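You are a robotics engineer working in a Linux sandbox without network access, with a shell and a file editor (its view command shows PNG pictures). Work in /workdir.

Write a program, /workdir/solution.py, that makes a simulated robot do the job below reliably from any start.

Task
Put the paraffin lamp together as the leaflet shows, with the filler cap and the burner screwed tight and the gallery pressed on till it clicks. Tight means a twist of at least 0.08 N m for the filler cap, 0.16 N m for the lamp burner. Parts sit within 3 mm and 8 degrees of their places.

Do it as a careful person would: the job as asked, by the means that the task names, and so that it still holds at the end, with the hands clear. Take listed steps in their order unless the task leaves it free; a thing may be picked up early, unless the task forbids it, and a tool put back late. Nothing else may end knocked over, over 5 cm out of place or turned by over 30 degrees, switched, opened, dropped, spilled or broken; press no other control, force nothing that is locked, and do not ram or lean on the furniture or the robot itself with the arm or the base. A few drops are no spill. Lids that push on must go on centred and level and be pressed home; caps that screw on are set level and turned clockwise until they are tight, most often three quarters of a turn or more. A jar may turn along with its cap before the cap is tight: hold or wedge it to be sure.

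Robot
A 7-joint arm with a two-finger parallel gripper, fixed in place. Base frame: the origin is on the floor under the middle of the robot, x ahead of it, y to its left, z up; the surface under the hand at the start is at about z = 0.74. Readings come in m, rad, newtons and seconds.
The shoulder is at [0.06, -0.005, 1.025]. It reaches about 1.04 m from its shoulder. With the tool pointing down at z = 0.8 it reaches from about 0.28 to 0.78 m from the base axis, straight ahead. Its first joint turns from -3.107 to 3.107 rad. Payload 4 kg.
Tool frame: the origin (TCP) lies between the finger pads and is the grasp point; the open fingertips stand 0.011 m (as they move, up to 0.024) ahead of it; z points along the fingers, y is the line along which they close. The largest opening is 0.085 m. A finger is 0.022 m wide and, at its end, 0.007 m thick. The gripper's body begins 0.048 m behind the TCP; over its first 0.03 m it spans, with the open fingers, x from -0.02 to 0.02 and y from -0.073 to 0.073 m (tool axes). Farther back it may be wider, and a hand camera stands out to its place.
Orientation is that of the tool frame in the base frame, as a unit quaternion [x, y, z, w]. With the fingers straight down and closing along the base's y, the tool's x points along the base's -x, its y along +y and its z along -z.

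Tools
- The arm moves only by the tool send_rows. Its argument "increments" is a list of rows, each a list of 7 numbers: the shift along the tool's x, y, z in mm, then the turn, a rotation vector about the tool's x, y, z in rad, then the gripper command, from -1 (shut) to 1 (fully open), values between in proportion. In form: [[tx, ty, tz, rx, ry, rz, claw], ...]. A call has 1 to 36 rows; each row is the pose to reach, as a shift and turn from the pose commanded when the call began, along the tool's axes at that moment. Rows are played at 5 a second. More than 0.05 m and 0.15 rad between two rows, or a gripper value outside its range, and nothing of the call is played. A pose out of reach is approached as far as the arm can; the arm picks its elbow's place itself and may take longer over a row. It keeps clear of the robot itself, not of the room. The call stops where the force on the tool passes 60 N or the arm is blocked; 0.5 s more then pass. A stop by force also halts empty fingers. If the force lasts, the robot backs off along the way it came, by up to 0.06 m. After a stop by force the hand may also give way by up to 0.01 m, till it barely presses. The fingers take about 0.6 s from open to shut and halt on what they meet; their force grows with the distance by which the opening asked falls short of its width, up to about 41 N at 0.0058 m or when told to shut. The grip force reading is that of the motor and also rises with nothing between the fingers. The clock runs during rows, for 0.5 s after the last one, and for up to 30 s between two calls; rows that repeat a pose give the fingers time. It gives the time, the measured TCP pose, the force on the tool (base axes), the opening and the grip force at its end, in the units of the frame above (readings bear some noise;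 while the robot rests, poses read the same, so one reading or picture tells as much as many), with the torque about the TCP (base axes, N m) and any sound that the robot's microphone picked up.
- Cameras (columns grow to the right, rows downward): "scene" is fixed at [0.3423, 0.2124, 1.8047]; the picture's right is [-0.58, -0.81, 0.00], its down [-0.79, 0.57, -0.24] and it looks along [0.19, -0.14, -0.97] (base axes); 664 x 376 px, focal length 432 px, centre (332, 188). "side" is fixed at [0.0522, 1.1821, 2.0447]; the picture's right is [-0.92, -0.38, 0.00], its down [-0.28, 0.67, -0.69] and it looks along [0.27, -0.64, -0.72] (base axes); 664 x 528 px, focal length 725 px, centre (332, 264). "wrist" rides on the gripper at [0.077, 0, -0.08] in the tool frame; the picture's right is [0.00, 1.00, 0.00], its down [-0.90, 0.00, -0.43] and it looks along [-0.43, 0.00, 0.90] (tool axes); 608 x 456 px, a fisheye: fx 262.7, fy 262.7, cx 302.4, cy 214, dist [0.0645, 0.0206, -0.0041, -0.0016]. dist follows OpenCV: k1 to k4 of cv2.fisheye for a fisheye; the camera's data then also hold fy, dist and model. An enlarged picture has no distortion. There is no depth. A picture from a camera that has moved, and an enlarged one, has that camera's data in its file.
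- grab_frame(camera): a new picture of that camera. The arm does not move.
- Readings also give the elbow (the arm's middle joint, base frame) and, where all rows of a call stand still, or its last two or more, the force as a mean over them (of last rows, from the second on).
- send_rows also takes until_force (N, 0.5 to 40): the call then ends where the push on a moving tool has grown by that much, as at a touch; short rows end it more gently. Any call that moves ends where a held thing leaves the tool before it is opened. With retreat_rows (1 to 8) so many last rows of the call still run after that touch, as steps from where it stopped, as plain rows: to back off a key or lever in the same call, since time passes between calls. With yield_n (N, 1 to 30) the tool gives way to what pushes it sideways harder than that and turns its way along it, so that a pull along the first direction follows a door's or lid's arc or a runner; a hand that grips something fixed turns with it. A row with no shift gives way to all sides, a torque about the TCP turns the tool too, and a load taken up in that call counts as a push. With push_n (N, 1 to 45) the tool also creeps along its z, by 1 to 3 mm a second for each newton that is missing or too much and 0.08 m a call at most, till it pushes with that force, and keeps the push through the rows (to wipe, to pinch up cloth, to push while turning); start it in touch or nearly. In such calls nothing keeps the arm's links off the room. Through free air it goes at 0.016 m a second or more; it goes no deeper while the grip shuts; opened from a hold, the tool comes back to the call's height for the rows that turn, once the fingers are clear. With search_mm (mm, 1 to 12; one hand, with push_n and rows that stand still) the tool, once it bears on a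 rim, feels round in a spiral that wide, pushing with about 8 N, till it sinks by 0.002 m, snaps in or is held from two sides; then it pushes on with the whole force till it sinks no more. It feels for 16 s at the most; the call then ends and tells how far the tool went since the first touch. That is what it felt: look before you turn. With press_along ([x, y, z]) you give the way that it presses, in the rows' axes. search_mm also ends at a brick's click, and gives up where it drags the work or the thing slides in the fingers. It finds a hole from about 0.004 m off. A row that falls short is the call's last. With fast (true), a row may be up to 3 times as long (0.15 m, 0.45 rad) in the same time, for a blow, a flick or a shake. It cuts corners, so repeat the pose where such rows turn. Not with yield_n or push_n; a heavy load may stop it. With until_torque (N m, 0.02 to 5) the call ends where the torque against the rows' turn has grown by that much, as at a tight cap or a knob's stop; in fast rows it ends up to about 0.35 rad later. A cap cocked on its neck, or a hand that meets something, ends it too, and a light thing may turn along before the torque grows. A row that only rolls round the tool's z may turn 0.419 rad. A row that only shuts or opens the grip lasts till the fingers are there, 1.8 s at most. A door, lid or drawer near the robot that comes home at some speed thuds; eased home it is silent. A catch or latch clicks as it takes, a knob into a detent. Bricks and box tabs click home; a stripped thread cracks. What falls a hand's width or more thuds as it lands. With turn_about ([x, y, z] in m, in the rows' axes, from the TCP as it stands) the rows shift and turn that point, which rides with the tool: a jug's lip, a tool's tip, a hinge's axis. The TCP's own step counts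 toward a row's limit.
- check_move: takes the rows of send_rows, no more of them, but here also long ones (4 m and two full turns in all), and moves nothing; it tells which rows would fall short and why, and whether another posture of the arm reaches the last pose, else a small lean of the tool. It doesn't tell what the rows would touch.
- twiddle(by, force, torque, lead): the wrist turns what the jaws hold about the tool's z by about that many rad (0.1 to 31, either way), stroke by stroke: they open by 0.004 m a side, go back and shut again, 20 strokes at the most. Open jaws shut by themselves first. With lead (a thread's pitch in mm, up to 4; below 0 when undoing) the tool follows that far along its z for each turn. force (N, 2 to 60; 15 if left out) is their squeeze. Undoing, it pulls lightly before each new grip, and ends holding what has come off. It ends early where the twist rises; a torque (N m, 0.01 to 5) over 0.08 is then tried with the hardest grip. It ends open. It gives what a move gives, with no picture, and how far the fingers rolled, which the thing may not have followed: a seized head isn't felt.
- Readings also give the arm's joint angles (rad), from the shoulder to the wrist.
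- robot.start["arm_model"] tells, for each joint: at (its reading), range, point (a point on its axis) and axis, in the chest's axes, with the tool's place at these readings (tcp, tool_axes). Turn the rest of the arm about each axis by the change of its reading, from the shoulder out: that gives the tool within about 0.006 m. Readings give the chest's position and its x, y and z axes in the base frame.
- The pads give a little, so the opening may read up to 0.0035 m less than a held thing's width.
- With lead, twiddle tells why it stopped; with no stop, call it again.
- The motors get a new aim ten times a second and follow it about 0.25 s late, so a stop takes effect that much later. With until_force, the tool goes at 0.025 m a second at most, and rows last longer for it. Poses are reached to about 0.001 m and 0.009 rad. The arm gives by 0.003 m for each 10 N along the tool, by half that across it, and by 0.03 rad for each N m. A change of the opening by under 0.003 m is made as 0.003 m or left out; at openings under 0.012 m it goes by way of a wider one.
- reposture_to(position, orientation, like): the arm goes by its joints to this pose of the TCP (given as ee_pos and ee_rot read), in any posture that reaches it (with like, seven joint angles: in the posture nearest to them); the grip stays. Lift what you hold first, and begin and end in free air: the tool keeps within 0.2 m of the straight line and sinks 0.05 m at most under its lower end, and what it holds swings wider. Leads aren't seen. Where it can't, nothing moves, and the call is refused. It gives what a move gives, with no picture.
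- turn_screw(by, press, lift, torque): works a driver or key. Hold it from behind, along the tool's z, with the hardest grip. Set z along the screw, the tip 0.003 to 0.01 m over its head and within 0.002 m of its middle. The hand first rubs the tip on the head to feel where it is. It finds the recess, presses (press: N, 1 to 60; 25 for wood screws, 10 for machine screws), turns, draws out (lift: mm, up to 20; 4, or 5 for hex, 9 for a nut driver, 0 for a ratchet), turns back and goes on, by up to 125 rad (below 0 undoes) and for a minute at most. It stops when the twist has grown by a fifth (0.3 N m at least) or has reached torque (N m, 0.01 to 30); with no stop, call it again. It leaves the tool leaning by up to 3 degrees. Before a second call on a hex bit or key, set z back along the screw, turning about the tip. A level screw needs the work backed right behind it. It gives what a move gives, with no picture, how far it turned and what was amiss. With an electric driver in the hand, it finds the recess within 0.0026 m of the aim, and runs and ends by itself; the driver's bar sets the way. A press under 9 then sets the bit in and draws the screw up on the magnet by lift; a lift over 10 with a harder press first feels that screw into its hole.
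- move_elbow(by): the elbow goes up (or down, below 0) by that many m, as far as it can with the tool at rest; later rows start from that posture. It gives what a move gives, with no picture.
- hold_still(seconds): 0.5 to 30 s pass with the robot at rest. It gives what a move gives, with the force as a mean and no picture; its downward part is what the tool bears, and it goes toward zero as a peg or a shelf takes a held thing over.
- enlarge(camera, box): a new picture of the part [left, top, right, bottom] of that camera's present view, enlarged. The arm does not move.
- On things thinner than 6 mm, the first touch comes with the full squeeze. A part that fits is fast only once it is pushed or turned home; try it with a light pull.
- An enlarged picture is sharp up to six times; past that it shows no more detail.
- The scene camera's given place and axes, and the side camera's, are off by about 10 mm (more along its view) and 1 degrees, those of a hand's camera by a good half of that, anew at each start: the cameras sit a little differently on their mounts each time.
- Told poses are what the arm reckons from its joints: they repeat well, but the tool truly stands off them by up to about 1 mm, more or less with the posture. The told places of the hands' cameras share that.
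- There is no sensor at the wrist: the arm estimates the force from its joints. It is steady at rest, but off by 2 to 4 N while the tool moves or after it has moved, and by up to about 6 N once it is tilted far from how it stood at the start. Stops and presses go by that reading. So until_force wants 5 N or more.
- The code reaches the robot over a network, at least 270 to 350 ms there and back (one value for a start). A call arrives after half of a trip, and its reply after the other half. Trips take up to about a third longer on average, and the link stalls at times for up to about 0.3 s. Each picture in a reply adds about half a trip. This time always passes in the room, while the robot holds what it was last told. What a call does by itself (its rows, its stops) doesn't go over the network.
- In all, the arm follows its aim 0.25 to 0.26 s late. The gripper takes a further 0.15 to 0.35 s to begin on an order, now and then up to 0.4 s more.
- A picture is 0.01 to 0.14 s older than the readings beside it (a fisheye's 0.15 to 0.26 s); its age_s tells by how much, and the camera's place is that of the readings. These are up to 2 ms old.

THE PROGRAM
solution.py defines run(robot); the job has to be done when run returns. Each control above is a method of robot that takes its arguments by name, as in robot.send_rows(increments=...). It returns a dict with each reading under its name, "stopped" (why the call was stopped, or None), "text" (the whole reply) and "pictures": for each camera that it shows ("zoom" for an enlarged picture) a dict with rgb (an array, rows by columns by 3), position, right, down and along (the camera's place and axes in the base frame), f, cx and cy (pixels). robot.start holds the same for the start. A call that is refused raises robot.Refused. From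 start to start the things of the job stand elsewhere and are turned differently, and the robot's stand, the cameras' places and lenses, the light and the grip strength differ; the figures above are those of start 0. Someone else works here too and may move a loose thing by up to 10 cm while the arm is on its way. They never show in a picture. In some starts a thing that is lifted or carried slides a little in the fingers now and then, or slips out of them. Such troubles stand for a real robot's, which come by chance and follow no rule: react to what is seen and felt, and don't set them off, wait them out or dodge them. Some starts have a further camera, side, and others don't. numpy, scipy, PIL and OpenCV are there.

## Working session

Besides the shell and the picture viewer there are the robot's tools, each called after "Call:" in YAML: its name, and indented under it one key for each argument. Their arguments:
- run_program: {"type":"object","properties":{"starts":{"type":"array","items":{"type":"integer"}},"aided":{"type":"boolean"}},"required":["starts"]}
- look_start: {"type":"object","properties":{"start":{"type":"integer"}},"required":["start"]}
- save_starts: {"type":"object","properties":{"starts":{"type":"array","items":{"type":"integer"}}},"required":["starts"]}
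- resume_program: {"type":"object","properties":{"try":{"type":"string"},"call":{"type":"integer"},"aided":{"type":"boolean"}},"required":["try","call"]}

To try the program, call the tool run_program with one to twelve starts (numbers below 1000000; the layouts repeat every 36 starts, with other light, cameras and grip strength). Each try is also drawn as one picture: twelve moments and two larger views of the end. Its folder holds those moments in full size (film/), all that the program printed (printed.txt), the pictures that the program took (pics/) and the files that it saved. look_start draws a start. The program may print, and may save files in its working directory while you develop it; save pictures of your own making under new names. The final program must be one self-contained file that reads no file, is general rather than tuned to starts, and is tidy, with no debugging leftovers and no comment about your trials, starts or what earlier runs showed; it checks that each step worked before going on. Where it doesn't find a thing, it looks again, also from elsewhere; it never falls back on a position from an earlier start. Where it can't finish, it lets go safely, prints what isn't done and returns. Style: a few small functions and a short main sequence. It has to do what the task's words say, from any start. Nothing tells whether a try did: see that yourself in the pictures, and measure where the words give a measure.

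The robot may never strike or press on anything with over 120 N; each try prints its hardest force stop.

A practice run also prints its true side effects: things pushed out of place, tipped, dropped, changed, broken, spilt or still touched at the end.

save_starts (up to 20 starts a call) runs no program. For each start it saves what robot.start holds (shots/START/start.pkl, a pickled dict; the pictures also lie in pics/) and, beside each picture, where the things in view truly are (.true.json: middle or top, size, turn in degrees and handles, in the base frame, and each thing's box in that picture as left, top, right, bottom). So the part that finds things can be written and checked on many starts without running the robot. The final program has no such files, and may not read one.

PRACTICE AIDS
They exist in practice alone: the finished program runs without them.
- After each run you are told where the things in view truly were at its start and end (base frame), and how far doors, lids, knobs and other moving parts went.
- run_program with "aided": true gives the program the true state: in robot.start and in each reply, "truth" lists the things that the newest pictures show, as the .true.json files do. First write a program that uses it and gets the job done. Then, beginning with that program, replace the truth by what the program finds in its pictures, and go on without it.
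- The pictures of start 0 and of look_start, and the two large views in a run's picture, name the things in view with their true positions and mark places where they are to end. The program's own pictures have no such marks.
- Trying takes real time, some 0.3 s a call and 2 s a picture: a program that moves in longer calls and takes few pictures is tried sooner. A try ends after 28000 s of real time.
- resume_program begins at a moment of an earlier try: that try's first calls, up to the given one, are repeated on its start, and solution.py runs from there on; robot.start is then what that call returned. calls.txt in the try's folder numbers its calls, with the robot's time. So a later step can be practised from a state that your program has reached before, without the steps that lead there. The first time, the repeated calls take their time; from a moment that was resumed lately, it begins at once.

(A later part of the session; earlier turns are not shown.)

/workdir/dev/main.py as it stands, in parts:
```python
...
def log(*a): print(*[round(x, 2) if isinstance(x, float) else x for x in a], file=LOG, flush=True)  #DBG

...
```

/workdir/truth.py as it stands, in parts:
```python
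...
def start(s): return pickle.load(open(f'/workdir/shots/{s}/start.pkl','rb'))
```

View /workdir/v/leaf.png

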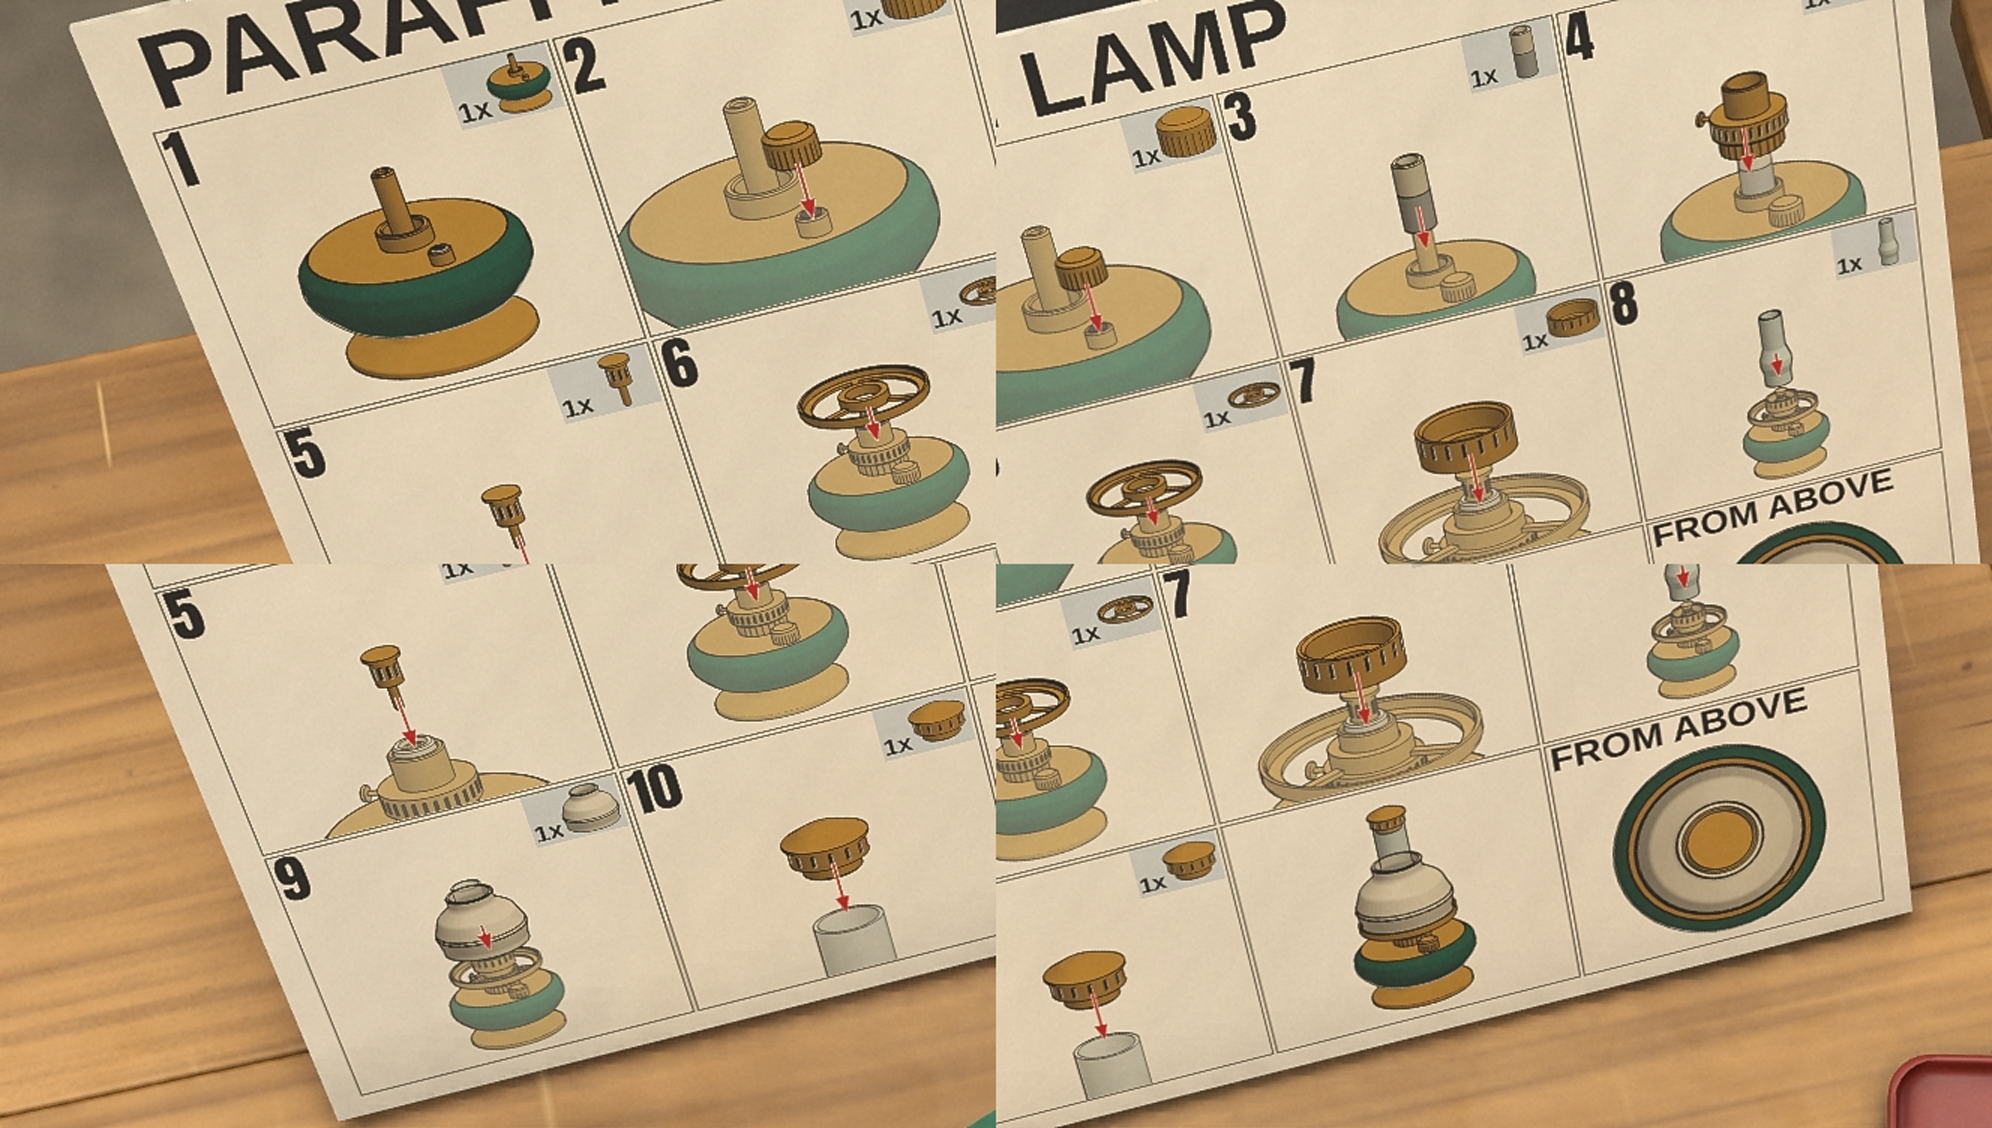

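```bash
cd /workdir && grep -h tighten runs/0{29,30}_*/log.txt | sed -E 's/ +/ /g; s/err \[[^]]*\]//' | cut -c1-130 | awk '{a[NR%2]=a[NR%2] "\n" $0} END{print a[1]; print a[0]}'; grep -h PRESS runs/0{29,30}_*/log.txt | awk '{print $2}' | sort | uniq -c; grep -h TWIDDLE runs/030_start200/log.txt | cut -c1-220 | tail -4
```

```text
 tighten 0.02  [0.09, 0.3, 0.08] [1.8, -0.7, 1.1] stopped in row 8: the torque grew by the amount asked; the c
 tighten 0.03  [-0.09, 0.17, 0.08] [-0.4, 1.1, -0.9] stopped in row 7: the torque grew by the amount asked; the c
 tighten 0.36  [-0.07, 0.03, -0.03] [-0.1, 1.5, -1.1] stopped in row 19: the torque grew by the amount asked; the 
 tighten 0.05  [0.0, 0.12, -0.01] [-0.5, -0.2, -0.2] stopped in row 8: the torque grew by the amount asked; the c
 tighten 0.05  [0.38, 0.12, 0.01] [0.8, -2.8, 1.9] stopped in row 8: the torque grew by the amount asked; the c
 tighten 0.07  [0.07, 0.26, -0.01] [2.2, -0.7, 0.5] stopped in row 8: the torque grew by the amount asked; the c
 tighten 0.05  [-0.14, 0.18, 0.07] [-0.5, 1.1, 0.7] stopped in row 8: the torque grew by the amount asked; the c
 tighten 0.04  [0.02, -0.07, -0.05] [0.5, 0.3, -0.3] stopped in row 8: the torque grew by the amount asked; the c
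 tighten 0.24  [0.3, 0.18, -0.09] [0.0, -1.0, 0.4] stopped in row 15: the torque grew by the amount asked; the 
 tighten 0.07  [0.09, 0.05, 0.02] [-0.6, 1.6, 0.2] stopped in row 9: the torque grew by the amount asked; the c
 tighten 0.03  [0.04, -0.22, -0.09] [-0.2, -0.1, 1.5] stopped in row 8: the torque grew by the amount asked; the c
 tighten 0.02  [0.13, -0.09, 0.02] [0.3, -0.6, 0.7] stopped in row 8: the torque grew by the amount asked; the c
 tighten 0.04  [0.01, -0.01, -0.12] [0.8, 0.4, 0.6] stopped in row 8: the torque grew by the amount asked; the c
 tighten 0.09  [0.17, 0.12, -0.12] [1.7, 0.9, 0.0] stopped in row 10: the torque grew by the amount asked; the 
 tighten 0.03  [-0.34, 0.12, 0.07] [-0.5, 2.4, 1.6] stopped in row 8: the torque grew by the amount asked; the c
 tighten 0.01  [-0.11, -0.05, -0.06] [-1.2, 0.3, 0.0] stopped in row 8: the torque grew by the amount asked; the c
 tighten 0.02  [0.04, -0.42, -0.05] [-2.4, -0.5, -1.1] stopped in row 8: the torque grew by the amount asked; the c
 tighten 0.02  [-0.1, -0.01, -0.15] [0.8, 0.3, -0.8] stopped in row 8: the torque grew by the amount asked; the c
 tighten 0.09  [0.17, 0.05, 0.1] [0.2, -0.1, -0.6] stopped in row 10: the torque grew by the amount asked; the 
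 tighten 0.09  [0.13, 0.18, 0.11] [0.4, -0.4, -0.4] stopped in row 9: the torque grew by the amount asked; the c

 tighten 0.02  [-0.07, -0.03, 0.05] [-1.5, 1.2, 1.7] stopped in row 8: the torque grew by the amount asked; the c
 tighten 0.02  [0.16, 0.04, -0.1] [-0.9, -0.5, 0.2] stopped in row 8: the torque grew by the amount asked; the c
 tighten 0.51  [-0.11, -0.17, 0.03] [-0.4, 1.3, 8.6] 
 tighten 0.24  [0.01, 0.09, -0.13] [0.3, -0.6, -0.8] stopped in row 14: the torque grew by the amount asked; the 
 tighten 0.08  [0.11, 0.11, 0.08] [0.3, -0.5, 1.9] stopped in row 9: the torque grew by the amount asked; the c
 tighten 0.29  [-0.02, 0.14, -0.13] [0.5, 0.2, -1.5] stopped in row 16: the torque grew by the amount asked; the 
 tighten 0.07  [-0.04, 0.2, 0.14] [-0.1, 0.4, 2.1] stopped in row 9: the torque grew by the amount asked; the c
 tighten 0.07  [-0.04, 0.08, 0.0] [0.3, 0.4, -0.2] stopped in row 9: the torque grew by the amount asked; the c
 tighten 0.1  [0.38, 0.24, 0.1] [1.8, -1.7, 0.6] stopped in row 10: the torque grew by the amount asked; the 
 tighten 0.05  [-0.24, -0.11, -0.15] [-0.8, 1.4, 0.7] stopped in row 8: the torque grew by the amount asked; the c
 tighten 0.1  [0.03, -0.28, -0.12] [-1.2, 0.6, 1.3] stopped in row 10: the torque grew by the amount asked; the 
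 tighten 0.15  [-0.26, -0.03, -0.06] [1.0, 2.5, 1.4] stopped in row 11: the torque grew by the amount asked; the 
 tighten 0.11  [0.08, -0.09, -0.08] [0.1, 0.1, -0.1] stopped in row 10: the torque grew by the amount asked; the 
 tighten 0.06  [-0.04, 0.36, 0.07] [2.3, 1.9, 2.1] stopped in row 8: the torque grew by the amount asked; the c
 tighten 0.13  [-0.48, 0.28, 0.15] [1.4, 2.9, 1.9] stopped in row 11: the torque grew by the amount asked; the 
 tighten 0.03  [-0.05, 0.06, 0.02] [0.2, -0.7, -1.1] stopped in row 8: the torque grew by the amount asked; the c
 tighten 0.02  [0.06, -0.14, 0.07] [-0.5, -1.0, -0.5] stopped in row 8: the torque grew by the amount asked; the c
 tighten 0.41  [-0.31, -0.21, -0.22] [-0.2, 1.7, -0.1] stopped in row 20: the torque grew by the amount asked; the 
 tighten 0.07  [0.13, -0.18, 0.03] [-1.6, -1.4, -0.1] stopped in row 9: the torque grew by the amount asked; the c
 tighten 0.03  [-0.16, -0.01, 0.03] [-0.2, 1.3, -1.1] stopped in row 8: the torque grew by the amount asked; the c
     20 21
  TWIDDLE 10.04 yaw -1.0 err [ 0.19  0.26 -4.3 ] None
  TWIDDLE 12.04 yaw -1.0 err [-0.01  0.56 -4.9 ] None
  TWIDDLE 14.05 yaw -1.0 err [ 0.49 -0.64 -5.3 ] None
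  TWIDDLE 15.5 yaw -0.48 err [ 0.19 -0.04 -6.7 ] the twist at the wrist rose to the torque asked for
```

```bash
cd /workdir && f=$(grep -l "tighten 0.51" runs/0{29,30}_*/log.txt); echo $f; grep -E "TWIDDLE|tighten|sits" $f | sed -E 's/ +/ /g' | cut -c1-250 | sed -n 10,24p; grep -h "TWIDDLE" runs/0{25,26,28,29,30}_*/log.txt | grep -v None | awk '{print int($2*2)/2, $NF, $(NF-1)}' | sort -n | uniq -c
```

```text
runs/029_start134/log.txt
 TWIDDLE 12.56 yaw -0.7 err [ 0.65 0.22 -4.31] None
 TWIDDLE 12.66 yaw 0.63 err [-0.95 -0.08 -4.51] the twist at the wrist rose to the torque asked for
 tighten 0.36 err [ 0.65 0.92 -6.71] [-0.07, 0.03, -0.03] [-0.1, 1.5, -1.1] stopped in row 19: the torque grew by the amount asked; the 
 sits [-0.54 -0.32 0.19] top [-0.7 -0.38 0.19] tilt 0.66 0.81 | true [0.59, -0.129, 0.824] foot 0.817 yaw -173.0 tilt 0 | true [0.632, -0.107, 0.804] foot 0.74 yaw -108.0 tilt 0
 sits [0.01 0.27 0.54] top [0.2 0.19 0.54] tilt 0.22 0.9 | true [0.632, -0.107, 0.843] foot 0.816 yaw -109.0 tilt 0 | true [0.632, -0.107, 0.804] foot 0.74 yaw -108.0 tilt 0
 sits [0.21 0.02 0.03] top [0.04 0.13 0.03] tilt 0.24 0.91 | true [0.635, -0.103, 0.847] foot 0.822 yaw -118.0 tilt 0 | true [0.632, -0.107, 0.804] foot 0.74 yaw -108.0 tilt 0
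 TWIDDLE 2.01 yaw -1.0 err [ 0.04 0.02 -0.28] None
 TWIDDLE 4.01 yaw -1.0 err [ 0.14 0.02 -1.98] None
 TWIDDLE 6.02 yaw -1.0 err [ 0.14 0.12 -2.08] None
 TWIDDLE 8.03 yaw -1.0 err [ 0.04 0.12 -2.98] None
 TWIDDLE 10.04 yaw -1.0 err [-0.06 0.22 -3.88] None
 TWIDDLE 12.04 yaw -1.0 err [ 0.34 -0.08 -5.48] None
 TWIDDLE 14.05 yaw -1.0 err [ 0.04 0.12 -5.18] None
 TWIDDLE 15.5 yaw -0.48 err [ 0.04 0.22 -5.88] the twist at the wrist rose to the torque asked for
 tighten 0.51 err [ 0.64 -0.18 -9.38] [-0.11, -0.17, 0.03] [-0.4, 1.3, 8.6] 
     27 12 for asked
     15 12.5 for asked
      1 13 for asked
      1 15 for asked
     42 15.5 for asked
```

```bash
cd /workdir && cat > dev/rolls.py <<'EOF'
import sys,re,glob
def nums(s): return [float(x) for x in re.findall(r'-?\d+\.?\d*(?:e-?\d+)?',s)]
for run in sorted(sum([glob.glob('/workdir/runs/'+a) for a in sys.argv[1:]],[])):
    prev=None; out=[]; t=None; F=0
    for l in open(run+'/log.txt'):
        k=l.split()[0]
        if k=='jaws' and l.split()[1]=='0.0': F=nums(l)[2]
        if k=='tighten': t=(nums(l)[0],'stopped' in l,F)
        if k=='sits' and l.count('|')==2:
            a,b=[nums(x)[-2] for x in l.split('|')[1:]]
            if t: out.append(f'turned {(prev[0]-prev[1]-a+b)%360:.0f} fount {(b-prev[1]+180)%360-180:.0f} last {t[0]:.2f} {"" if t[1] else "NOSTOP"} F{t[2]:.0f}'); t=None
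            prev=a,b
    print(run[-12:],' | '.join(out))
EOF
python3 dev/rolls.py '029*' '030*'
```

```text
029_start108 turned 0 fount 0 last 0.02  F32 | turned 176 fount 0 last 0.02  F32
029_start131 turned 359 fount -1 last 0.03  F29 | turned 179 fount 0 last 0.02  F29
029_start134 turned 0 fount -2 last 0.36  F28 | turned 180 fount 0 last 0.51 NOSTOP F29
029_start141 turned 0 fount -3 last 0.05  F34 | turned 176 fount 0 last 0.24  F33
029_start143 turned 359 fount -5 last 0.05  F40 | turned 172 fount 0 last 0.08  F40
029_start144 turned 0 fount 0 last 0.07  F31 | turned 174 fount 0 last 0.29  F30
029_start145 turned 0 fount 0 last 0.05  F33 | turned 181 fount -1 last 0.07  F33
029_start158 turned 0 fount -6 last 0.04  F38 | turned 178 fount 1 last 0.07  F38
030_start200 turned 359 fount -1 last 0.24  F26 | turned 180 fount -1 last 0.10  F26
030_start201 turned 358 fount -1 last 0.07  F29 | turned 177 fount 0 last 0.05  F28
030_start202 turned 0 fount -3 last 0.03  F45 | turned 172 fount 0 last 0.10  F45
030_start203 turned 0 fount -1 last 0.02  F28 | turned 174 fount 0 last 0.15  F28
030_start204 turned 359 fount -3 last 0.04  F33 | turned 170 fount 0 last 0.11  F32
030_start205 turned 359 fount -5 last 0.09  F40 | turned 168 fount 0 last 0.06  F40
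030_start206 turned 359 fount -4 last 0.03  F34 | turned 180 fount 0 last 0.13  F34
030_start207 turned 1 fount 0 last 0.01  F29 | turned 176 fount 1 last 0.03  F29
030_start208 turned 1 fount 0 last 0.02  F42 | turned 179 fount -2 last 0.02  F43
030_start209 turned 0 fount 0 last 0.02  F34 | turned 176 fount 0 last 0.41  F33
030_start210 turned 0 fount -1 last 0.09  F30 | turned 180 fount 0 last 0.07  F31
030_start211 turned 358 fount -2 last 0.09  F34 | turned 177 fount -1 last 0.03  F34
```

```bash
cd /workdir && cat dev/exp_tw.py | head -60; for r in 030_start205 030_start204 030_start210; do grep -E "TWIDDLE" runs/$r/log.txt | grep -v None | cut -c1-60; done; grep -n twiddle runs/030_start205/calls.txt | tail -1; awk -F' ' '{print}' runs/030_start205/calls.txt | sed -n '205,222p' | tr '\n' ';'
```

```text
def fy(robot):
    t = things(robot.grab_frame(camera='scene').get('truth'))
    return t['fount']['yaw'], t['lamp burner']['yaw']

def run(robot):
    arm = Arm(robot)
    yaw = arm.yaw
    print(fy(robot))
    arm.move(arm.p, yaw + 1.2, 0)
    r = arm.read(robot.twiddle(by=2.0, force=20, torque=0.5, lead=2.5)); arm.claw = 2 * arm.width / OPEN - 1
    print(r['fingers rolled'], r['stopped'], 'heard' in r['text'], fy(robot))
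    arm.move(arm.p, yaw + 1.2, 0)
    arm.jaws(0)
    for tq in (0.22, 0.3):
        y0 = arm.yaw
        r = arm.read(robot.send_rows(increments=[[0, 0, 0, 0, 0, 0.03 * max(0, k - 4), -1] for k in range(18)], push_n=9, until_torque=tq))
        print(tq, arm.yaw - y0, r['stopped'], r['moment'], r['ft_force'], arm.p, fy(robot))
  TWIDDLE 12.21 yaw -0.67 err [ 0.88  0.09 -4.82] the twist 
  TWIDDLE 15.52 yaw -0.54 err [ 0.11 -0.46 -5.89] the twist 
  TWIDDLE 12.21 yaw -0.67 err [ 0.06 -0.18 -4.92] the twist 
  TWIDDLE 15.52 yaw -0.59 err [-0.15  0.1  -5.99] the twist 
  TWIDDLE 12.21 yaw -0.69 err [ 0.08  0.48 -4.88] the twist 
  TWIDDLE 15.5 yaw -0.53 err [ 0.71 -0.19 -5.75] the twist a
206:206 505.0 s twiddle
205 490.1 s send_rows;206 505.0 s twiddle;207 507.6 s send_rows;208 509.2 s send_rows;209 511.7 s send_rows;210 513.0 s send_rows;211 514.0 s send_rows;212 515.3 s hold_still;213 515.6 s enlarge;214 517.4 s send_rows;215 519.6 s send_rows;216 520.6 s send_rows;217 521.9 s hold_still;218 522.2 s enlarge;219 523.8 s send_rows;220 525.0 s send_rows;221 529.7 s send_rows;222 531.0 s hold_still;
```

```bash
cd /workdir && cat > solution.py <<'EOF'
import numpy as np
from scipy.spatial.transform import Rotation
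def yaws(robot):
    t = robot.grab_frame(camera='wrist').get('truth')
    t = {x['name']: x for x in (t['things'] if isinstance(t, dict) else t)}
    return t['green lamp fount']['yaw'], t['lamp burner']['yaw']
def run(robot):
    R0 = Rotation.from_quat(robot.start['ee_rot'])
    print('start', yaws(robot), robot.hold_still(seconds=0.5)['moment'])
    for k in range(12):
        r = robot.send_rows(increments=[[0, 0, 0, 0, 0, -0.015, -1]] * 2)
        print(round((R0.inv() * Rotation.from_quat(r['ee_rot'])).as_rotvec()[2], 3), r['moment'][2], yaws(robot))
EOF
```

```text
(no output)
```

Call:
resume_program:
  try: "030_start205"
  call: 209
  aided: true

```text
start 205: the program ran to its end; ended at 533 s after 26 calls; force stops 0; side effects: lamp burner is still touched; picture: runs/031_start205/film.png
truly, at the start (base frame, m): green lamp fount middle [0.69, 0.01, 0.804], turned 90.0 degrees; wick sleeve middle [0.73, -0.18, 0.771], turned 90.0 degrees; flame spreader middle [0.65, -0.175, 0.765], turned 90.0 degrees; shade ring middle [0.708, 0.207, 0.749], turned 90.0 degrees; glass chimney middle [0.809, 0.286, 0.805], turned 179.0 degrees; white lamp shade middle [0.592, 0.301, 0.787], turned 90.0 degrees; smoke cap middle [0.57, -0.18, 0.759], turned 90.0 degrees; filler cap middle [0.759, -0.322, 0.751], turned 79.0 degrees; lamp burner middle [0.65, -0.296, 0.769], turned 90.0 degrees; chimney gallery middle [0.57, -0.295, 0.754], turned 180.0 degrees; lamp leaflet middle [0.391, -0.066, 0.873], turned 92.0 degrees; red lamp tray middle [0.65, 0.255, 0.745], turned 90.0 degrees
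truly, at the end (base frame, m): green lamp fount middle [0.687, 0.013, 0.804], turned 85.0 degrees; wick sleeve middle [0.687, 0.012, 0.843], turned 112.0 degrees; flame spreader middle [0.65, -0.175, 0.765], turned 90.0 degrees; shade ring middle [0.708, 0.207, 0.749], turned 90.0 degrees; glass chimney middle [0.809, 0.286, 0.805], turned 179.0 degrees; white lamp shade middle [0.592, 0.301, 0.787], turned 90.0 degrees; smoke cap middle [0.57, -0.18, 0.759], turned 90.0 degrees; filler cap middle [0.724, 0.044, 0.825], turned 127.0 degrees; lamp burner middle [0.683, 0.016, 0.842], turned -40.0 degrees; chimney gallery middle [0.57, -0.295, 0.754], turned -180.0 degrees; red lamp tray middle [0.65, 0.255, 0.745], turned 90.0 degrees; blue lamp tray middle [0.65, -0.235, 0.752], turned 90.0 degrees; lamp leaflet middle [0.391, -0.066, 0.873], turned 92.0 degrees
start (85.0, -50.0) [-0.05, 0.39, 0.07]
-0.016 0.09 (85.0, -49.0)
-0.031 0.02 (85.0, -48.0)
-0.052 -0.11 (85.0, -47.0)
-0.064 -0.12 (85.0, -47.0)
-0.079 -0.01 (85.0, -46.0)
-0.093 0.02 (85.0, -45.0)
-0.108 -0.11 (85.0, -44.0)
-0.124 -0.18 (85.0, -43.0)
-0.137 -0.08 (85.0, -42.0)
-0.158 -0.14 (85.0, -41.0)
-0.17 -0.12 (85.0, -40.0)
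-0.186 -0.04 (85.0, -40.0)
```

```bash
cd /workdir && cat > solution.py <<'EOF'
import numpy as np
from scipy.spatial.transform import Rotation
def yaws(robot):
    t = robot.grab_frame(camera='wrist').get('truth')
    t = {x['name']: x for x in (t['things'] if isinstance(t, dict) else t)}
    return t['green lamp fount']['yaw'], t['lamp burner']['yaw']
def run(robot):
    R0 = Rotation.from_quat(robot.start['ee_rot'])
    m = lambda: np.mean([robot.hold_still(seconds=0.5)['moment'][2] for _ in range(4)]).round(2)
    print('start', yaws(robot), m())
    robot.send_rows(increments=[[0, 0, 0, 0, 0, 0, 0.1]] * 3); print('open', m())
    robot.send_rows(increments=[[0, 0, 0, 0, 0, 0, -1]] * 4); print('shut', m())
    for k in range(14):
        r = robot.send_rows(increments=[[0, 0, 0, 0, 0, 0.02, -1]] * 2, push_n=15)
        print(round((R0.inv() * Rotation.from_quat(r['ee_rot'])).as_rotvec()[2], 3), r['moment'][2], m(), r['ft_force'][2], yaws(robot))
EOF
```

```text
(no output)
```

Call:
resume_program:
  try: "030_start205"
  call: 209
  aided: true

```text
start 205: the program ran to its end; ended at 626 s after 99 calls; force stops 0; side effects: lamp burner is still touched; picture: runs/032_start205/film.png
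truly, at the start (base frame, m): green lamp fount middle [0.69, 0.01, 0.804], turned 90.0 degrees; wick sleeve middle [0.73, -0.18, 0.771], turned 90.0 degrees; flame spreader middle [0.65, -0.175, 0.765], turned 90.0 degrees; shade ring middle [0.708, 0.207, 0.749], turned 90.0 degrees; glass chimney middle [0.809, 0.286, 0.805], turned 179.0 degrees; white lamp shade middle [0.592, 0.301, 0.787], turned 90.0 degrees; smoke cap middle [0.57, -0.18, 0.759], turned 90.0 degrees; filler cap middle [0.759, -0.322, 0.751], turned 79.0 degrees; lamp burner middle [0.65, -0.296, 0.769], turned 90.0 degrees; chimney gallery middle [0.57, -0.295, 0.754], turned 180.0 degrees; lamp leaflet middle [0.391, -0.066, 0.873], turned 92.0 degrees; red lamp tray middle [0.65, 0.255, 0.745], turned 90.0 degrees
truly, at the end (base frame, m): green lamp fount middle [0.688, 0.013, 0.804], turned 84.0 degrees; wick sleeve middle [0.688, 0.013, 0.843], turned 110.0 degrees; flame spreader middle [0.65, -0.175, 0.765], turned 90.0 degrees; shade ring middle [0.708, 0.207, 0.749], turned 90.0 degrees; glass chimney middle [0.809, 0.286, 0.805], turned 179.0 degrees; white lamp shade middle [0.592, 0.301, 0.787], turned 90.0 degrees; smoke cap middle [0.57, -0.18, 0.759], turned 90.0 degrees; filler cap middle [0.726, 0.043, 0.824], turned 126.0 degrees; lamp burner middle [0.686, 0.018, 0.842], turned -63.0 degrees; chimney gallery middle [0.57, -0.295, 0.754], turned -180.0 degrees; red lamp tray middle [0.65, 0.255, 0.745], turned 90.0 degrees; blue lamp tray middle [0.65, -0.235, 0.752], turned 90.0 degrees; lamp leaflet middle [0.391, -0.066, 0.873], turned 92.0 degrees
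start (85.0, -50.0) 0.08
open 0.24
shut 0.23
-0.0 0.4 0.37 12.4 (85.0, -50.0)
0.027 0.37 0.35 13.4 (85.0, -51.0)
0.047 0.38 0.34 14.7 (85.0, -52.0)
0.057 0.32 0.29 14.1 (85.0, -53.0)
0.086 0.36 0.34 15.4 (84.0, -54.0)
0.104 0.37 0.36 14.8 (84.0, -55.0)
0.122 0.3 0.3 14.1 (84.0, -56.0)
0.142 0.43 0.41 14.6 (84.0, -57.0)
0.159 0.42 0.39 15.0 (84.0, -58.0)
0.181 0.45 0.4 14.2 (84.0, -59.0)
0.199 0.33 0.29 13.9 (84.0, -60.0)
0.219 0.3 0.25 16.9 (84.0, -61.0)
0.237 0.25 0.24 14.3 (84.0, -62.0)
0.264 0.35 0.32 15.2 (84.0, -63.0)
```

```bash
cd /workdir && cat > solution.py <<'EOF'
import numpy as np
from scipy.spatial.transform import Rotation
def yaws(robot):
    t = robot.grab_frame(camera='wrist').get('truth')
    t = {x['name']: x for x in (t['things'] if isinstance(t, dict) else t)}
    return t['green lamp fount']['yaw'], 168 + (-135 - (t['lamp burner']['yaw'] - t['green lamp fount']['yaw']))
def run(robot):
    R0 = Rotation.from_quat(robot.start['ee_rot'])
    roll = lambda r: (R0.inv() * Rotation.from_quat(r['ee_rot'])).as_rotvec()[2]
    r = robot.start
    for t in (0.06, 0.1, 0.14, 0.18, 0.22, 0.26, 0.3, 0.35, 0.06, 0.1, 0.14, 0.18, 0.22, 0.26, 0.3, 0.35, 0.45, 0.6):
        back = -0.7 - roll(r)
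        r = robot.send_rows(increments=[[0, 0, 0, 0, 0, back * min(1, k / 8), -1] for k in range(1, 10)], push_n=15)
        a = yaws(robot)
        r = robot.send_rows(increments=[[0, 0, 0, 0, 0, 0.033 * max(0, k - 2), -1] for k in range(36)], push_n=15, until_torque=t)
        print(t, 'from', a, 'to', yaws(robot), 'hand', round(168 + np.degrees(roll(r))), r['moment'][2], (r['stopped'] or '')[:18], 'heard' in r['text'])
EOF
```

```text
(no output)
```

Call:
resume_program:
  try: "030_start205"
  call: 209
  aided: true

```text
start 205: the program ran to its end; ended at 674 s after 72 calls; force stops 0; side effects: lamp burner is still touched; picture: runs/033_start205/film.png
truly, at the start (base frame, m): green lamp fount middle [0.69, 0.01, 0.804], turned 90.0 degrees; wick sleeve middle [0.73, -0.18, 0.771], turned 90.0 degrees; flame spreader middle [0.65, -0.175, 0.765], turned 90.0 degrees; shade ring middle [0.708, 0.207, 0.749], turned 90.0 degrees; glass chimney middle [0.809, 0.286, 0.805], turned 179.0 degrees; white lamp shade middle [0.592, 0.301, 0.787], turned 90.0 degrees; smoke cap middle [0.57, -0.18, 0.759], turned 90.0 degrees; filler cap middle [0.759, -0.322, 0.751], turned 79.0 degrees; lamp burner middle [0.65, -0.296, 0.769], turned 90.0 degrees; chimney gallery middle [0.57, -0.295, 0.754], turned 180.0 degrees; lamp leaflet middle [0.391, -0.066, 0.873], turned 92.0 degrees; red lamp tray middle [0.65, 0.255, 0.745], turned 90.0 degrees
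truly, at the end (base frame, m): green lamp fount middle [0.693, 0.013, 0.804], turned 83.0 degrees; wick sleeve middle [0.693, 0.013, 0.843], turned 109.0 degrees; flame spreader middle [0.65, -0.175, 0.765], turned 90.0 degrees; shade ring middle [0.708, 0.207, 0.749], turned 90.0 degrees; glass chimney middle [0.809, 0.286, 0.805], turned 179.0 degrees; white lamp shade middle [0.592, 0.301, 0.787], turned 90.0 degrees; smoke cap middle [0.57, -0.18, 0.759], turned 90.0 degrees; filler cap middle [0.731, 0.043, 0.824], turned 125.0 degrees; lamp burner middle [0.69, 0.018, 0.842], turned -65.0 degrees; chimney gallery middle [0.57, -0.295, 0.754], turned -180.0 degrees; red lamp tray middle [0.65, 0.255, 0.745], turned 90.0 degrees; blue lamp tray middle [0.65, -0.235, 0.752], turned 90.0 degrees; lamp leaflet middle [0.391, -0.066, 0.873], turned 92.0 degrees
0.06 from (85.0, 128.0) to (85.0, 131.0) hand 131 0.22 stopped in row 7:  False
0.1 from (85.0, 128.0) to (85.0, 164.0) hand 165 0.12 stopped in row 25: False
0.14 from (85.0, 128.0) to (85.0, 138.0) hand 139 0.0 stopped in row 11: False
0.18 from (85.0, 127.0) to (85.0, 133.0) hand 133 0.11 stopped in row 7:  False
0.22 from (85.0, 127.0) to (85.0, 161.0) hand 162 0.07 stopped in row 22: False
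0.26 from (85.0, 127.0) to (85.0, 144.0) hand 145 0.09 stopped in row 14: False
0.3 from (85.0, 127.0) to (85.0, 175.0) hand 177 0.06 stopped in row 31: False
0.35 from (86.0, 127.0) to (86.0, 171.0) hand 172 0.02 stopped in row 27: False
0.06 from (86.0, 127.0) to (86.0, 132.0) hand 133 -0.1 stopped in row 7:  False
0.1 from (86.0, 127.0) to (86.0, 165.0) hand 166 0.08 stopped in row 25: False
0.14 from (86.0, 127.0) to (86.0, 129.0) hand 130 0.08 stopped in row 6:  False
0.18 from (86.0, 128.0) to (86.0, 166.0) hand 167 -0.12 stopped in row 25: False
0.22 from (86.0, 127.0) to (86.0, 131.0) hand 131 -0.01 stopped in row 7:  False
0.26 from (86.0, 128.0) to (86.0, 172.0) hand 172 -0.05 stopped in row 28: False
0.3 from (86.0, 127.0) to (86.0, 175.0) hand 176 -0.13 stopped in row 30: False
0.35 from (86.0, 127.0) to (86.0, 173.0) hand 173 -0.01 stopped in row 28: False
0.45 from (87.0, 128.0) to (87.0, 181.0) hand 181 0.03 stopped in row 33: False
0.6 from (87.0, 128.0) to (83.0, 181.0) hand 189 0.53  False
```

```bash
cd /workdir && grep -n twiddle runs/029_start144/calls.txt | tail -1; grep -E "tighten|TWIDDLE" runs/029_start144/log.txt | tail -2 | cut -c1-150;  cat > solution.py <<'EOF'
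import numpy as np
from scipy.spatial.transform import Rotation
def yaws(robot):
    t = robot.grab_frame(camera='wrist').get('truth')
    t = {x['name']: x for x in (t['things'] if isinstance(t, dict) else t)}
    return t['green lamp fount']['yaw'], t['green lamp fount']['yaw'] - t['lamp burner']['yaw']
def run(robot):
    R0 = Rotation.from_quat(robot.start['ee_rot'])
    roll = lambda r: (R0.inv() * Rotation.from_quat(r['ee_rot'])).as_rotvec()[2]
    print(yaws(robot), robot.start['grip_width'])
    for k in range(8):
        r = robot.send_rows(increments=[[0, 0, 0, 0, 0, 0.03 * k, -1] for k in range(5)], push_n=8)
        print(yaws(robot), 'hand', round(np.degrees(roll(r))), r['moment'][2], r['grip_width'], r['finger_force'], 'heard' in r['text'])
    for k in range(3):
        robot.send_rows(increments=[[0, 0, 0, 0, 0, 0, 0.1]] * 3)
        robot.send_rows(increments=[[0, 0, 0, 0, 0, -0.3, 0.1]] * 2)
        a = yaws(robot)
        r = robot.send_rows(increments=[[0, 0, 0, 0, 0, 0, -1]] * 4)
        b = yaws(robot)
        r = robot.send_rows(increments=[[0, 0, 0, 0, 0, 0.03 * k, -1] for k in range(9)], push_n=8)
        print(a, b, yaws(robot), r['moment'][2], r['grip_width'])
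EOF
```

```text
205:205 512.5 s twiddle
  TWIDDLE 15.52 yaw -0.7 err [ 0.57  0.17 -6.32] the twist at the wrist rose to the torque asked for
  tighten 0.29 err [ 0.67  0.37 -7.42] [-0.02, 0.14, -0.13] [0.5, 0.2, -1.5] stopped in row 16: the torque grew by the amount asked; the 
```

Call:
resume_program:
  try: "029_start144"
  call: 208
  aided: true

```text
start 144: the program ran to its end; ended at 572 s after 38 calls; force stops 0; side effects: lamp burner is still touched; picture: runs/034_start144/film.png
truly, at the start (base frame, m): green lamp fount middle [0.634, 0.116, 0.804], turned 79.0 degrees; wick sleeve middle [0.528, 0.292, 0.771], turned -92.0 degrees; flame spreader middle [0.608, 0.284, 0.765], turned -92.0 degrees; shade ring middle [0.542, -0.107, 0.749], turned -90.0 degrees; glass chimney middle [0.534, -0.318, 0.805], turned 160.0 degrees; white lamp shade middle [0.658, -0.201, 0.787], turned -90.0 degrees; smoke cap middle [0.688, 0.286, 0.759], turned -92.0 degrees; filler cap middle [0.407, 0.448, 0.747], turned -57.0 degrees; lamp burner middle [0.613, 0.404, 0.769], turned -92.0 degrees; chimney gallery middle [0.693, 0.401, 0.754], turned -2.0 degrees; red lamp tray middle [0.6, -0.155, 0.745], turned -90.0 degrees
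truly, at the end (base frame, m): green lamp fount middle [0.636, 0.117, 0.804], turned 68.0 degrees; wick sleeve middle [0.637, 0.118, 0.843], turned -122.0 degrees; flame spreader middle [0.608, 0.284, 0.765], turned -92.0 degrees; shade ring middle [0.542, -0.107, 0.749], turned -90.0 degrees; glass chimney middle [0.534, -0.318, 0.805], turned 160.0 degrees; white lamp shade middle [0.658, -0.201, 0.787], turned -90.0 degrees; smoke cap middle [0.688, 0.286, 0.759], turned -92.0 degrees; filler cap middle [0.681, 0.136, 0.824], turned -108.0 degrees; lamp burner middle [0.633, 0.113, 0.842], turned 53.0 degrees; chimney gallery middle [0.693, 0.401, 0.754], turned -2.0 degrees; lamp leaflet middle [0.865, 0.128, 0.873], turned -93.0 degrees; blue lamp tray middle [0.611, 0.344, 0.752], turned -92.0 degrees; red lamp tray middle [0.6, -0.155, 0.745], turned -90.0 degrees
(79.0, 10.0) 0.0288
(79.0, 16.0) hand 6 0.39 0.0288 31.2 False
(78.0, 16.0) hand 13 0.37 0.0295 30.8 False
(78.0, 16.0) hand 20 0.39 0.0301 30.7 False
(78.0, 16.0) hand 27 0.2 0.0301 30.7 False
(78.0, 16.0) hand 34 0.06 0.0292 30.3 False
(78.0, 16.0) hand 40 0.49 0.0292 30.3 False
(77.0, 15.0) hand 47 0.31 0.0301 31.1 False
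(77.0, 15.0) hand 54 0.19 0.0301 31.4 False
(78.0, 16.0) (78.0, 16.0) (68.0, 16.0) 0.5 0.0292
(68.0, 14.0) (68.0, 14.0) (68.0, 16.0) 0.35 0.0292
(68.0, 12.0) (68.0, 12.0) (68.0, 15.0) 0.33 0.0292
```

```bash
cd /workdir && cat > solution.py <<'EOF'
import numpy as np
from scipy.spatial.transform import Rotation
def yaws(robot):
    t = robot.grab_frame(camera='wrist').get('truth')
    t = {x['name']: x for x in (t['things'] if isinstance(t, dict) else t)}
    return f"{t['green lamp fount']['yaw']:.0f}/{t['green lamp fount']['yaw'] - t['lamp burner']['yaw'] - 16:.0f}"
def run(robot):
    R0 = Rotation.from_quat(robot.start['ee_rot'])
    roll = lambda r: round(np.degrees((R0.inv() * Rotation.from_quat(r['ee_rot'])).as_rotvec()[2]))
    w = lambda r: round(r['grip_width'] * 1e3, 1)
    print(yaws(robot), w(robot.start))
    for k in range(14):
        push = dict(push_n=8) if k < 7 else dict(push_n=2)
        r = robot.send_rows(increments=[[0, 0, 0, 0, 0, 0, -1]] * 4)
        out = ['hand', roll(r), 'shut', yaws(robot), w(r)]
        r = robot.send_rows(increments=[[0, 0, 0, 0, 0, 0.03 * max(0, k - 3), -1] for k in range(11)], **push)
        out += ['turned', yaws(robot), w(r), r['moment'][2]]
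        r = robot.send_rows(increments=[[0, 0, 0, 0, 0, 0, 0.1]] * 4)
        out += ['open', yaws(robot)]
        up = (robot.start['ee_pos'][2] - r['ee_pos'][2]) * 1e3
        r = robot.send_rows(increments=[[0, 0, -up, 0, 0, -0.15 * j, 0.1] for j in (1, 2)])
        print(*out, 'back', yaws(robot))
EOF
```

```text
(no output)
```

Call:
resume_program:
  try: "029_start144"
  call: 205
  aided: true

```text
start 144: the program ran to its end; ended at 663 s after 113 calls; force stops 0; side effects: none; picture: runs/035_start144/film.png
truly, at the start (base frame, m): green lamp fount middle [0.634, 0.116, 0.804], turned 79.0 degrees; wick sleeve middle [0.528, 0.292, 0.771], turned -92.0 degrees; flame spreader middle [0.608, 0.284, 0.765], turned -92.0 degrees; shade ring middle [0.542, -0.107, 0.749], turned -90.0 degrees; glass chimney middle [0.534, -0.318, 0.805], turned 160.0 degrees; white lamp shade middle [0.658, -0.201, 0.787], turned -90.0 degrees; smoke cap middle [0.688, 0.286, 0.759], turned -92.0 degrees; filler cap middle [0.407, 0.448, 0.747], turned -57.0 degrees; lamp burner middle [0.613, 0.404, 0.769], turned -92.0 degrees; chimney gallery middle [0.693, 0.401, 0.754], turned -2.0 degrees; red lamp tray middle [0.6, -0.155, 0.745], turned -90.0 degrees
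truly, at the end (base frame, m): green lamp fount middle [0.635, 0.116, 0.804], turned 54.0 degrees; wick sleeve middle [0.635, 0.116, 0.843], turned -135.0 degrees; flame spreader middle [0.608, 0.284, 0.765], turned -92.0 degrees; shade ring middle [0.542, -0.107, 0.749], turned -90.0 degrees; glass chimney middle [0.534, -0.318, 0.805], turned 160.0 degrees; white lamp shade middle [0.658, -0.201, 0.787], turned -90.0 degrees; smoke cap middle [0.688, 0.286, 0.759], turned -92.0 degrees; filler cap middle [0.682, 0.123, 0.824], turned -121.0 degrees; lamp burner middle [0.63, 0.112, 0.842], turned 39.0 degrees; chimney gallery middle [0.693, 0.401, 0.754], turned -2.0 degrees; lamp leaflet middle [0.865, 0.128, 0.873], turned -93.0 degrees; blue lamp tray middle [0.611, 0.344, 0.752], turned -92.0 degrees; red lamp tray middle [0.6, -0.155, 0.745], turned -90.0 degrees
79/-12 45.5
hand 0 shut 79/-12 29.2 turned 79/-2 28.8 0.31 open 79/-2 back 79/-2
hand -5 shut 79/-2 30.1 turned 79/-2 29.2 0.12 open 79/-2 back 79/-2
hand -10 shut 79/-2 29.5 turned 79/-1 30.1 0.2 open 79/-1 back 79/-1
hand -15 shut 79/-1 29.2 turned 77/0 30.1 0.26 open 77/0 back 77/0
hand -20 shut 77/-1 29.5 turned 73/0 29.2 0.56 open 73/0 back 73/0
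hand -26 shut 73/0 30.1 turned 73/0 29.2 0.1 open 73/0 back 73/0
hand -31 shut 73/0 30.1 turned 73/0 29.5 0.12 open 73/0 back 73/0
hand -36 shut 73/0 29.5 turned 70/0 30.1 0.27 open 70/0 back 70/0
hand -41 shut 70/0 29.2 turned 64/0 29.2 0.44 open 64/0 back 64/0
hand -46 shut 64/0 30.1 turned 64/0 29.2 -0.03 open 64/0 back 64/0
hand -51 shut 64/0 30.1 turned 64/0 29.5 0.2 open 64/0 back 64/0
hand -57 shut 64/0 29.5 turned 62/0 30.1 0.31 open 62/0 back 62/0
hand -62 shut 62/0 29.2 turned 54/-1 29.2 0.42 open 54/-1 back 54/-1
hand -67 shut 54/-1 30.1 turned 54/-1 29.2 0.02 open 54/-1 back 54/-1
```

```bash
cd /workdir && grep -n twiddle runs/030_start202/calls.txt | tr '\n' ' '; cat > solution.py <<'EOF'
import numpy as np
from scipy.spatial.transform import Rotation
def run(robot):
    name = 'filler cap' if robot.start['ee_pos'][2] < 0.86 and robot.start['clock'] < 350 else 'lamp burner'
    def yaws():
        t = robot.grab_frame(camera='wrist').get('truth')
        t = {x['name']: x for x in (t['things'] if isinstance(t, dict) else t)}
        return f"{t['green lamp fount']['yaw']:.0f}/{t['green lamp fount']['yaw'] - t[name]['yaw']:.0f}"
    w = lambda r: round(r['grip_width'] * 1e3, 1)
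    print(name, yaws(), w(robot.start))
    r = robot.send_rows(increments=[[0, 0, 0, 0, 0, 0.25 * -j, 0.1] for j in (0, 0, 0, 1, 2, 3)])
    r = robot.send_rows(increments=[[0, 0, 0, 0, 0, 0, -1]] * 4)
    print('shut', yaws(), w(r))
    for push in (8, 8, 8, 8, 15, 15, 15, 15, 15, 28, 28, 28, 28, 28):
        r = robot.send_rows(increments=[[0, 0, 0, 0, 0, 0.025 * max(0, k - 3), -1] for k in range(8)], push_n=push)
        print(push, yaws(), w(r), r['moment'][2], [l for l in r['text'].splitlines() if 'heard' in l])
EOF
```

```text
100:100 196.2 s twiddle 102:102 207.0 s twiddle 104:104 217.8 s twiddle 106:106 228.7 s twiddle 108:108 239.9 s twiddle 110:110 250.8 s twiddle 112:112 262.0 s twiddle 114:114 272.8 s twiddle 116:116 283.8 s twiddle 118:118 299.0 s twiddle 193:193 425.4 s twiddle 195:195 438.3 s twiddle 197:197 451.1 s twiddle 199:199 463.7 s twiddle 201:201 476.6 s twiddle 203:203 489.1 s twiddle 205:205 501.6 s twiddle 207:207 521.0 s twiddle 
```

Call:
resume_program:
  try: "030_start202"
  call: 118
  aided: true

```text
start 202: the program ran to its end; ended at 346 s after 32 calls; force stops 0; side effects: lamp fount is still touched; lamp cap is still touched; picture: runs/036_start202/film.png
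truly, at the start (base frame, m): green lamp fount middle [0.626, -0.002, 0.804], turned 109.0 degrees; wick sleeve middle [0.712, -0.197, 0.771], turned 92.0 degrees; flame spreader middle [0.632, -0.195, 0.765], turned 92.0 degrees; shade ring middle [0.702, 0.206, 0.749], turned 86.0 degrees; glass chimney middle [0.722, 0.321, 0.809], turned 86.0 degrees; white lamp shade middle [0.593, 0.308, 0.787], turned 86.0 degrees; smoke cap middle [0.552, -0.203, 0.759], turned 92.0 degrees; filler cap middle [0.858, -0.241, 0.747], turned 2.0 degrees; lamp burner middle [0.637, -0.315, 0.769], turned 92.0 degrees; chimney gallery middle [0.557, -0.318, 0.754], turned -178.0 degrees; lamp leaflet middle [0.384, -0.052, 0.873], turned 93.0 degrees
truly, at the end (base frame, m): green lamp fount middle [0.623, 0.004, 0.804], turned 98.0 degrees; wick sleeve middle [0.712, -0.197, 0.771], turned 92.0 degrees; flame spreader middle [0.632, -0.195, 0.765], turned 92.0 degrees; shade ring middle [0.702, 0.206, 0.749], turned 86.0 degrees; glass chimney middle [0.722, 0.321, 0.809], turned 86.0 degrees; white lamp shade middle [0.593, 0.308, 0.787], turned 86.0 degrees; smoke cap middle [0.552, -0.203, 0.759], turned 92.0 degrees; filler cap middle [0.652, 0.042, 0.824], turned 57.0 degrees; lamp burner middle [0.637, -0.315, 0.769], turned 92.0 degrees; chimney gallery middle [0.557, -0.318, 0.754], turned -178.0 degrees; red lamp tray middle [0.648, 0.258, 0.745], turned 86.0 degrees; lamp leaflet middle [0.384, -0.052, 0.873], turned 93.0 degrees; blue lamp tray middle [0.634, -0.255, 0.752], turned 92.0 degrees
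truly, parts that move: barrel pump handle turns from 0 (shut) to 40 (open) degrees: -0 at the start, -0 to -0 on the way, -0 at the end
filler cap 106/39 35.7
shut 106/39 23.2
8 106/40 22.8 0.23 []
8 106/40 23.2 0.43 []
8 106/40 23.6 0.37 []
8 106/40 23.6 0.26 []
15 106/40 23.2 0.2 []
15 106/40 22.8 0.18 []
15 106/40 22.8 0.12 []
15 106/40 22.8 0.4 []
15 106/40 22.8 0.52 []
28 103/41 22.8 0.53 []
28 100/40 23.2 0.58 []
28 99/40 23.6 0.62 []
28 98/40 23.6 0.56 []
28 98/41 23.6 0.46 []
```

Call:
resume_program:
  try: "030_start202"
  call: 207
  aided: true

```text
start 202: the program ran to its end; ended at 568 s after 32 calls; force stops 0; side effects: lamp burner is still touched; picture: runs/037_start202/film.png
truly, at the start (base frame, m): green lamp fount middle [0.626, -0.002, 0.804], turned 109.0 degrees; wick sleeve middle [0.712, -0.197, 0.771], turned 92.0 degrees; flame spreader middle [0.632, -0.195, 0.765], turned 92.0 degrees; shade ring middle [0.702, 0.206, 0.749], turned 86.0 degrees; glass chimney middle [0.722, 0.321, 0.809], turned 86.0 degrees; white lamp shade middle [0.593, 0.308, 0.787], turned 86.0 degrees; smoke cap middle [0.552, -0.203, 0.759], turned 92.0 degrees; filler cap middle [0.858, -0.241, 0.747], turned 2.0 degrees; lamp burner middle [0.637, -0.315, 0.769], turned 92.0 degrees; chimney gallery middle [0.557, -0.318, 0.754], turned -178.0 degrees; lamp leaflet middle [0.384, -0.052, 0.873], turned 93.0 degrees
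truly, at the end (base frame, m): green lamp fount middle [0.624, -0.001, 0.804], turned 105.0 degrees; wick sleeve middle [0.625, -0.002, 0.843], turned 112.0 degrees; flame spreader middle [0.632, -0.195, 0.765], turned 92.0 degrees; shade ring middle [0.702, 0.206, 0.749], turned 86.0 degrees; glass chimney middle [0.722, 0.321, 0.809], turned 86.0 degrees; white lamp shade middle [0.593, 0.308, 0.787], turned 86.0 degrees; smoke cap middle [0.552, -0.203, 0.759], turned 92.0 degrees; filler cap middle [0.648, 0.04, 0.824], turned 65.0 degrees; lamp burner middle [0.622, 0.003, 0.842], turned -61.0 degrees; chimney gallery middle [0.557, -0.318, 0.754], turned -178.0 degrees; lamp leaflet middle [0.384, -0.052, 0.873], turned 93.0 degrees; blue lamp tray middle [0.634, -0.255, 0.752], turned 92.0 degrees; red lamp tray middle [0.648, 0.258, 0.745], turned 86.0 degrees
lamp burner 106/154 44.5
shut 106/154 30.0
8 106/156 30.0 0.3 []
8 106/156 29.6 -0.06 []
8 106/157 29.3 0.3 []
8 106/162 28.9 0.28 []
15 106/166 29.3 0.44 []
15 106/167 29.6 0.51 []
15 106/167 30.0 0.37 []
15 106/167 30.0 0.32 []
15 105/166 29.6 0.12 []
28 105/166 28.9 0.5 []
28 105/166 29.6 0.63 []
28 105/166 30.0 0.48 []
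28 105/166 30.0 0.48 []
28 105/166 29.6 0.23 []
```

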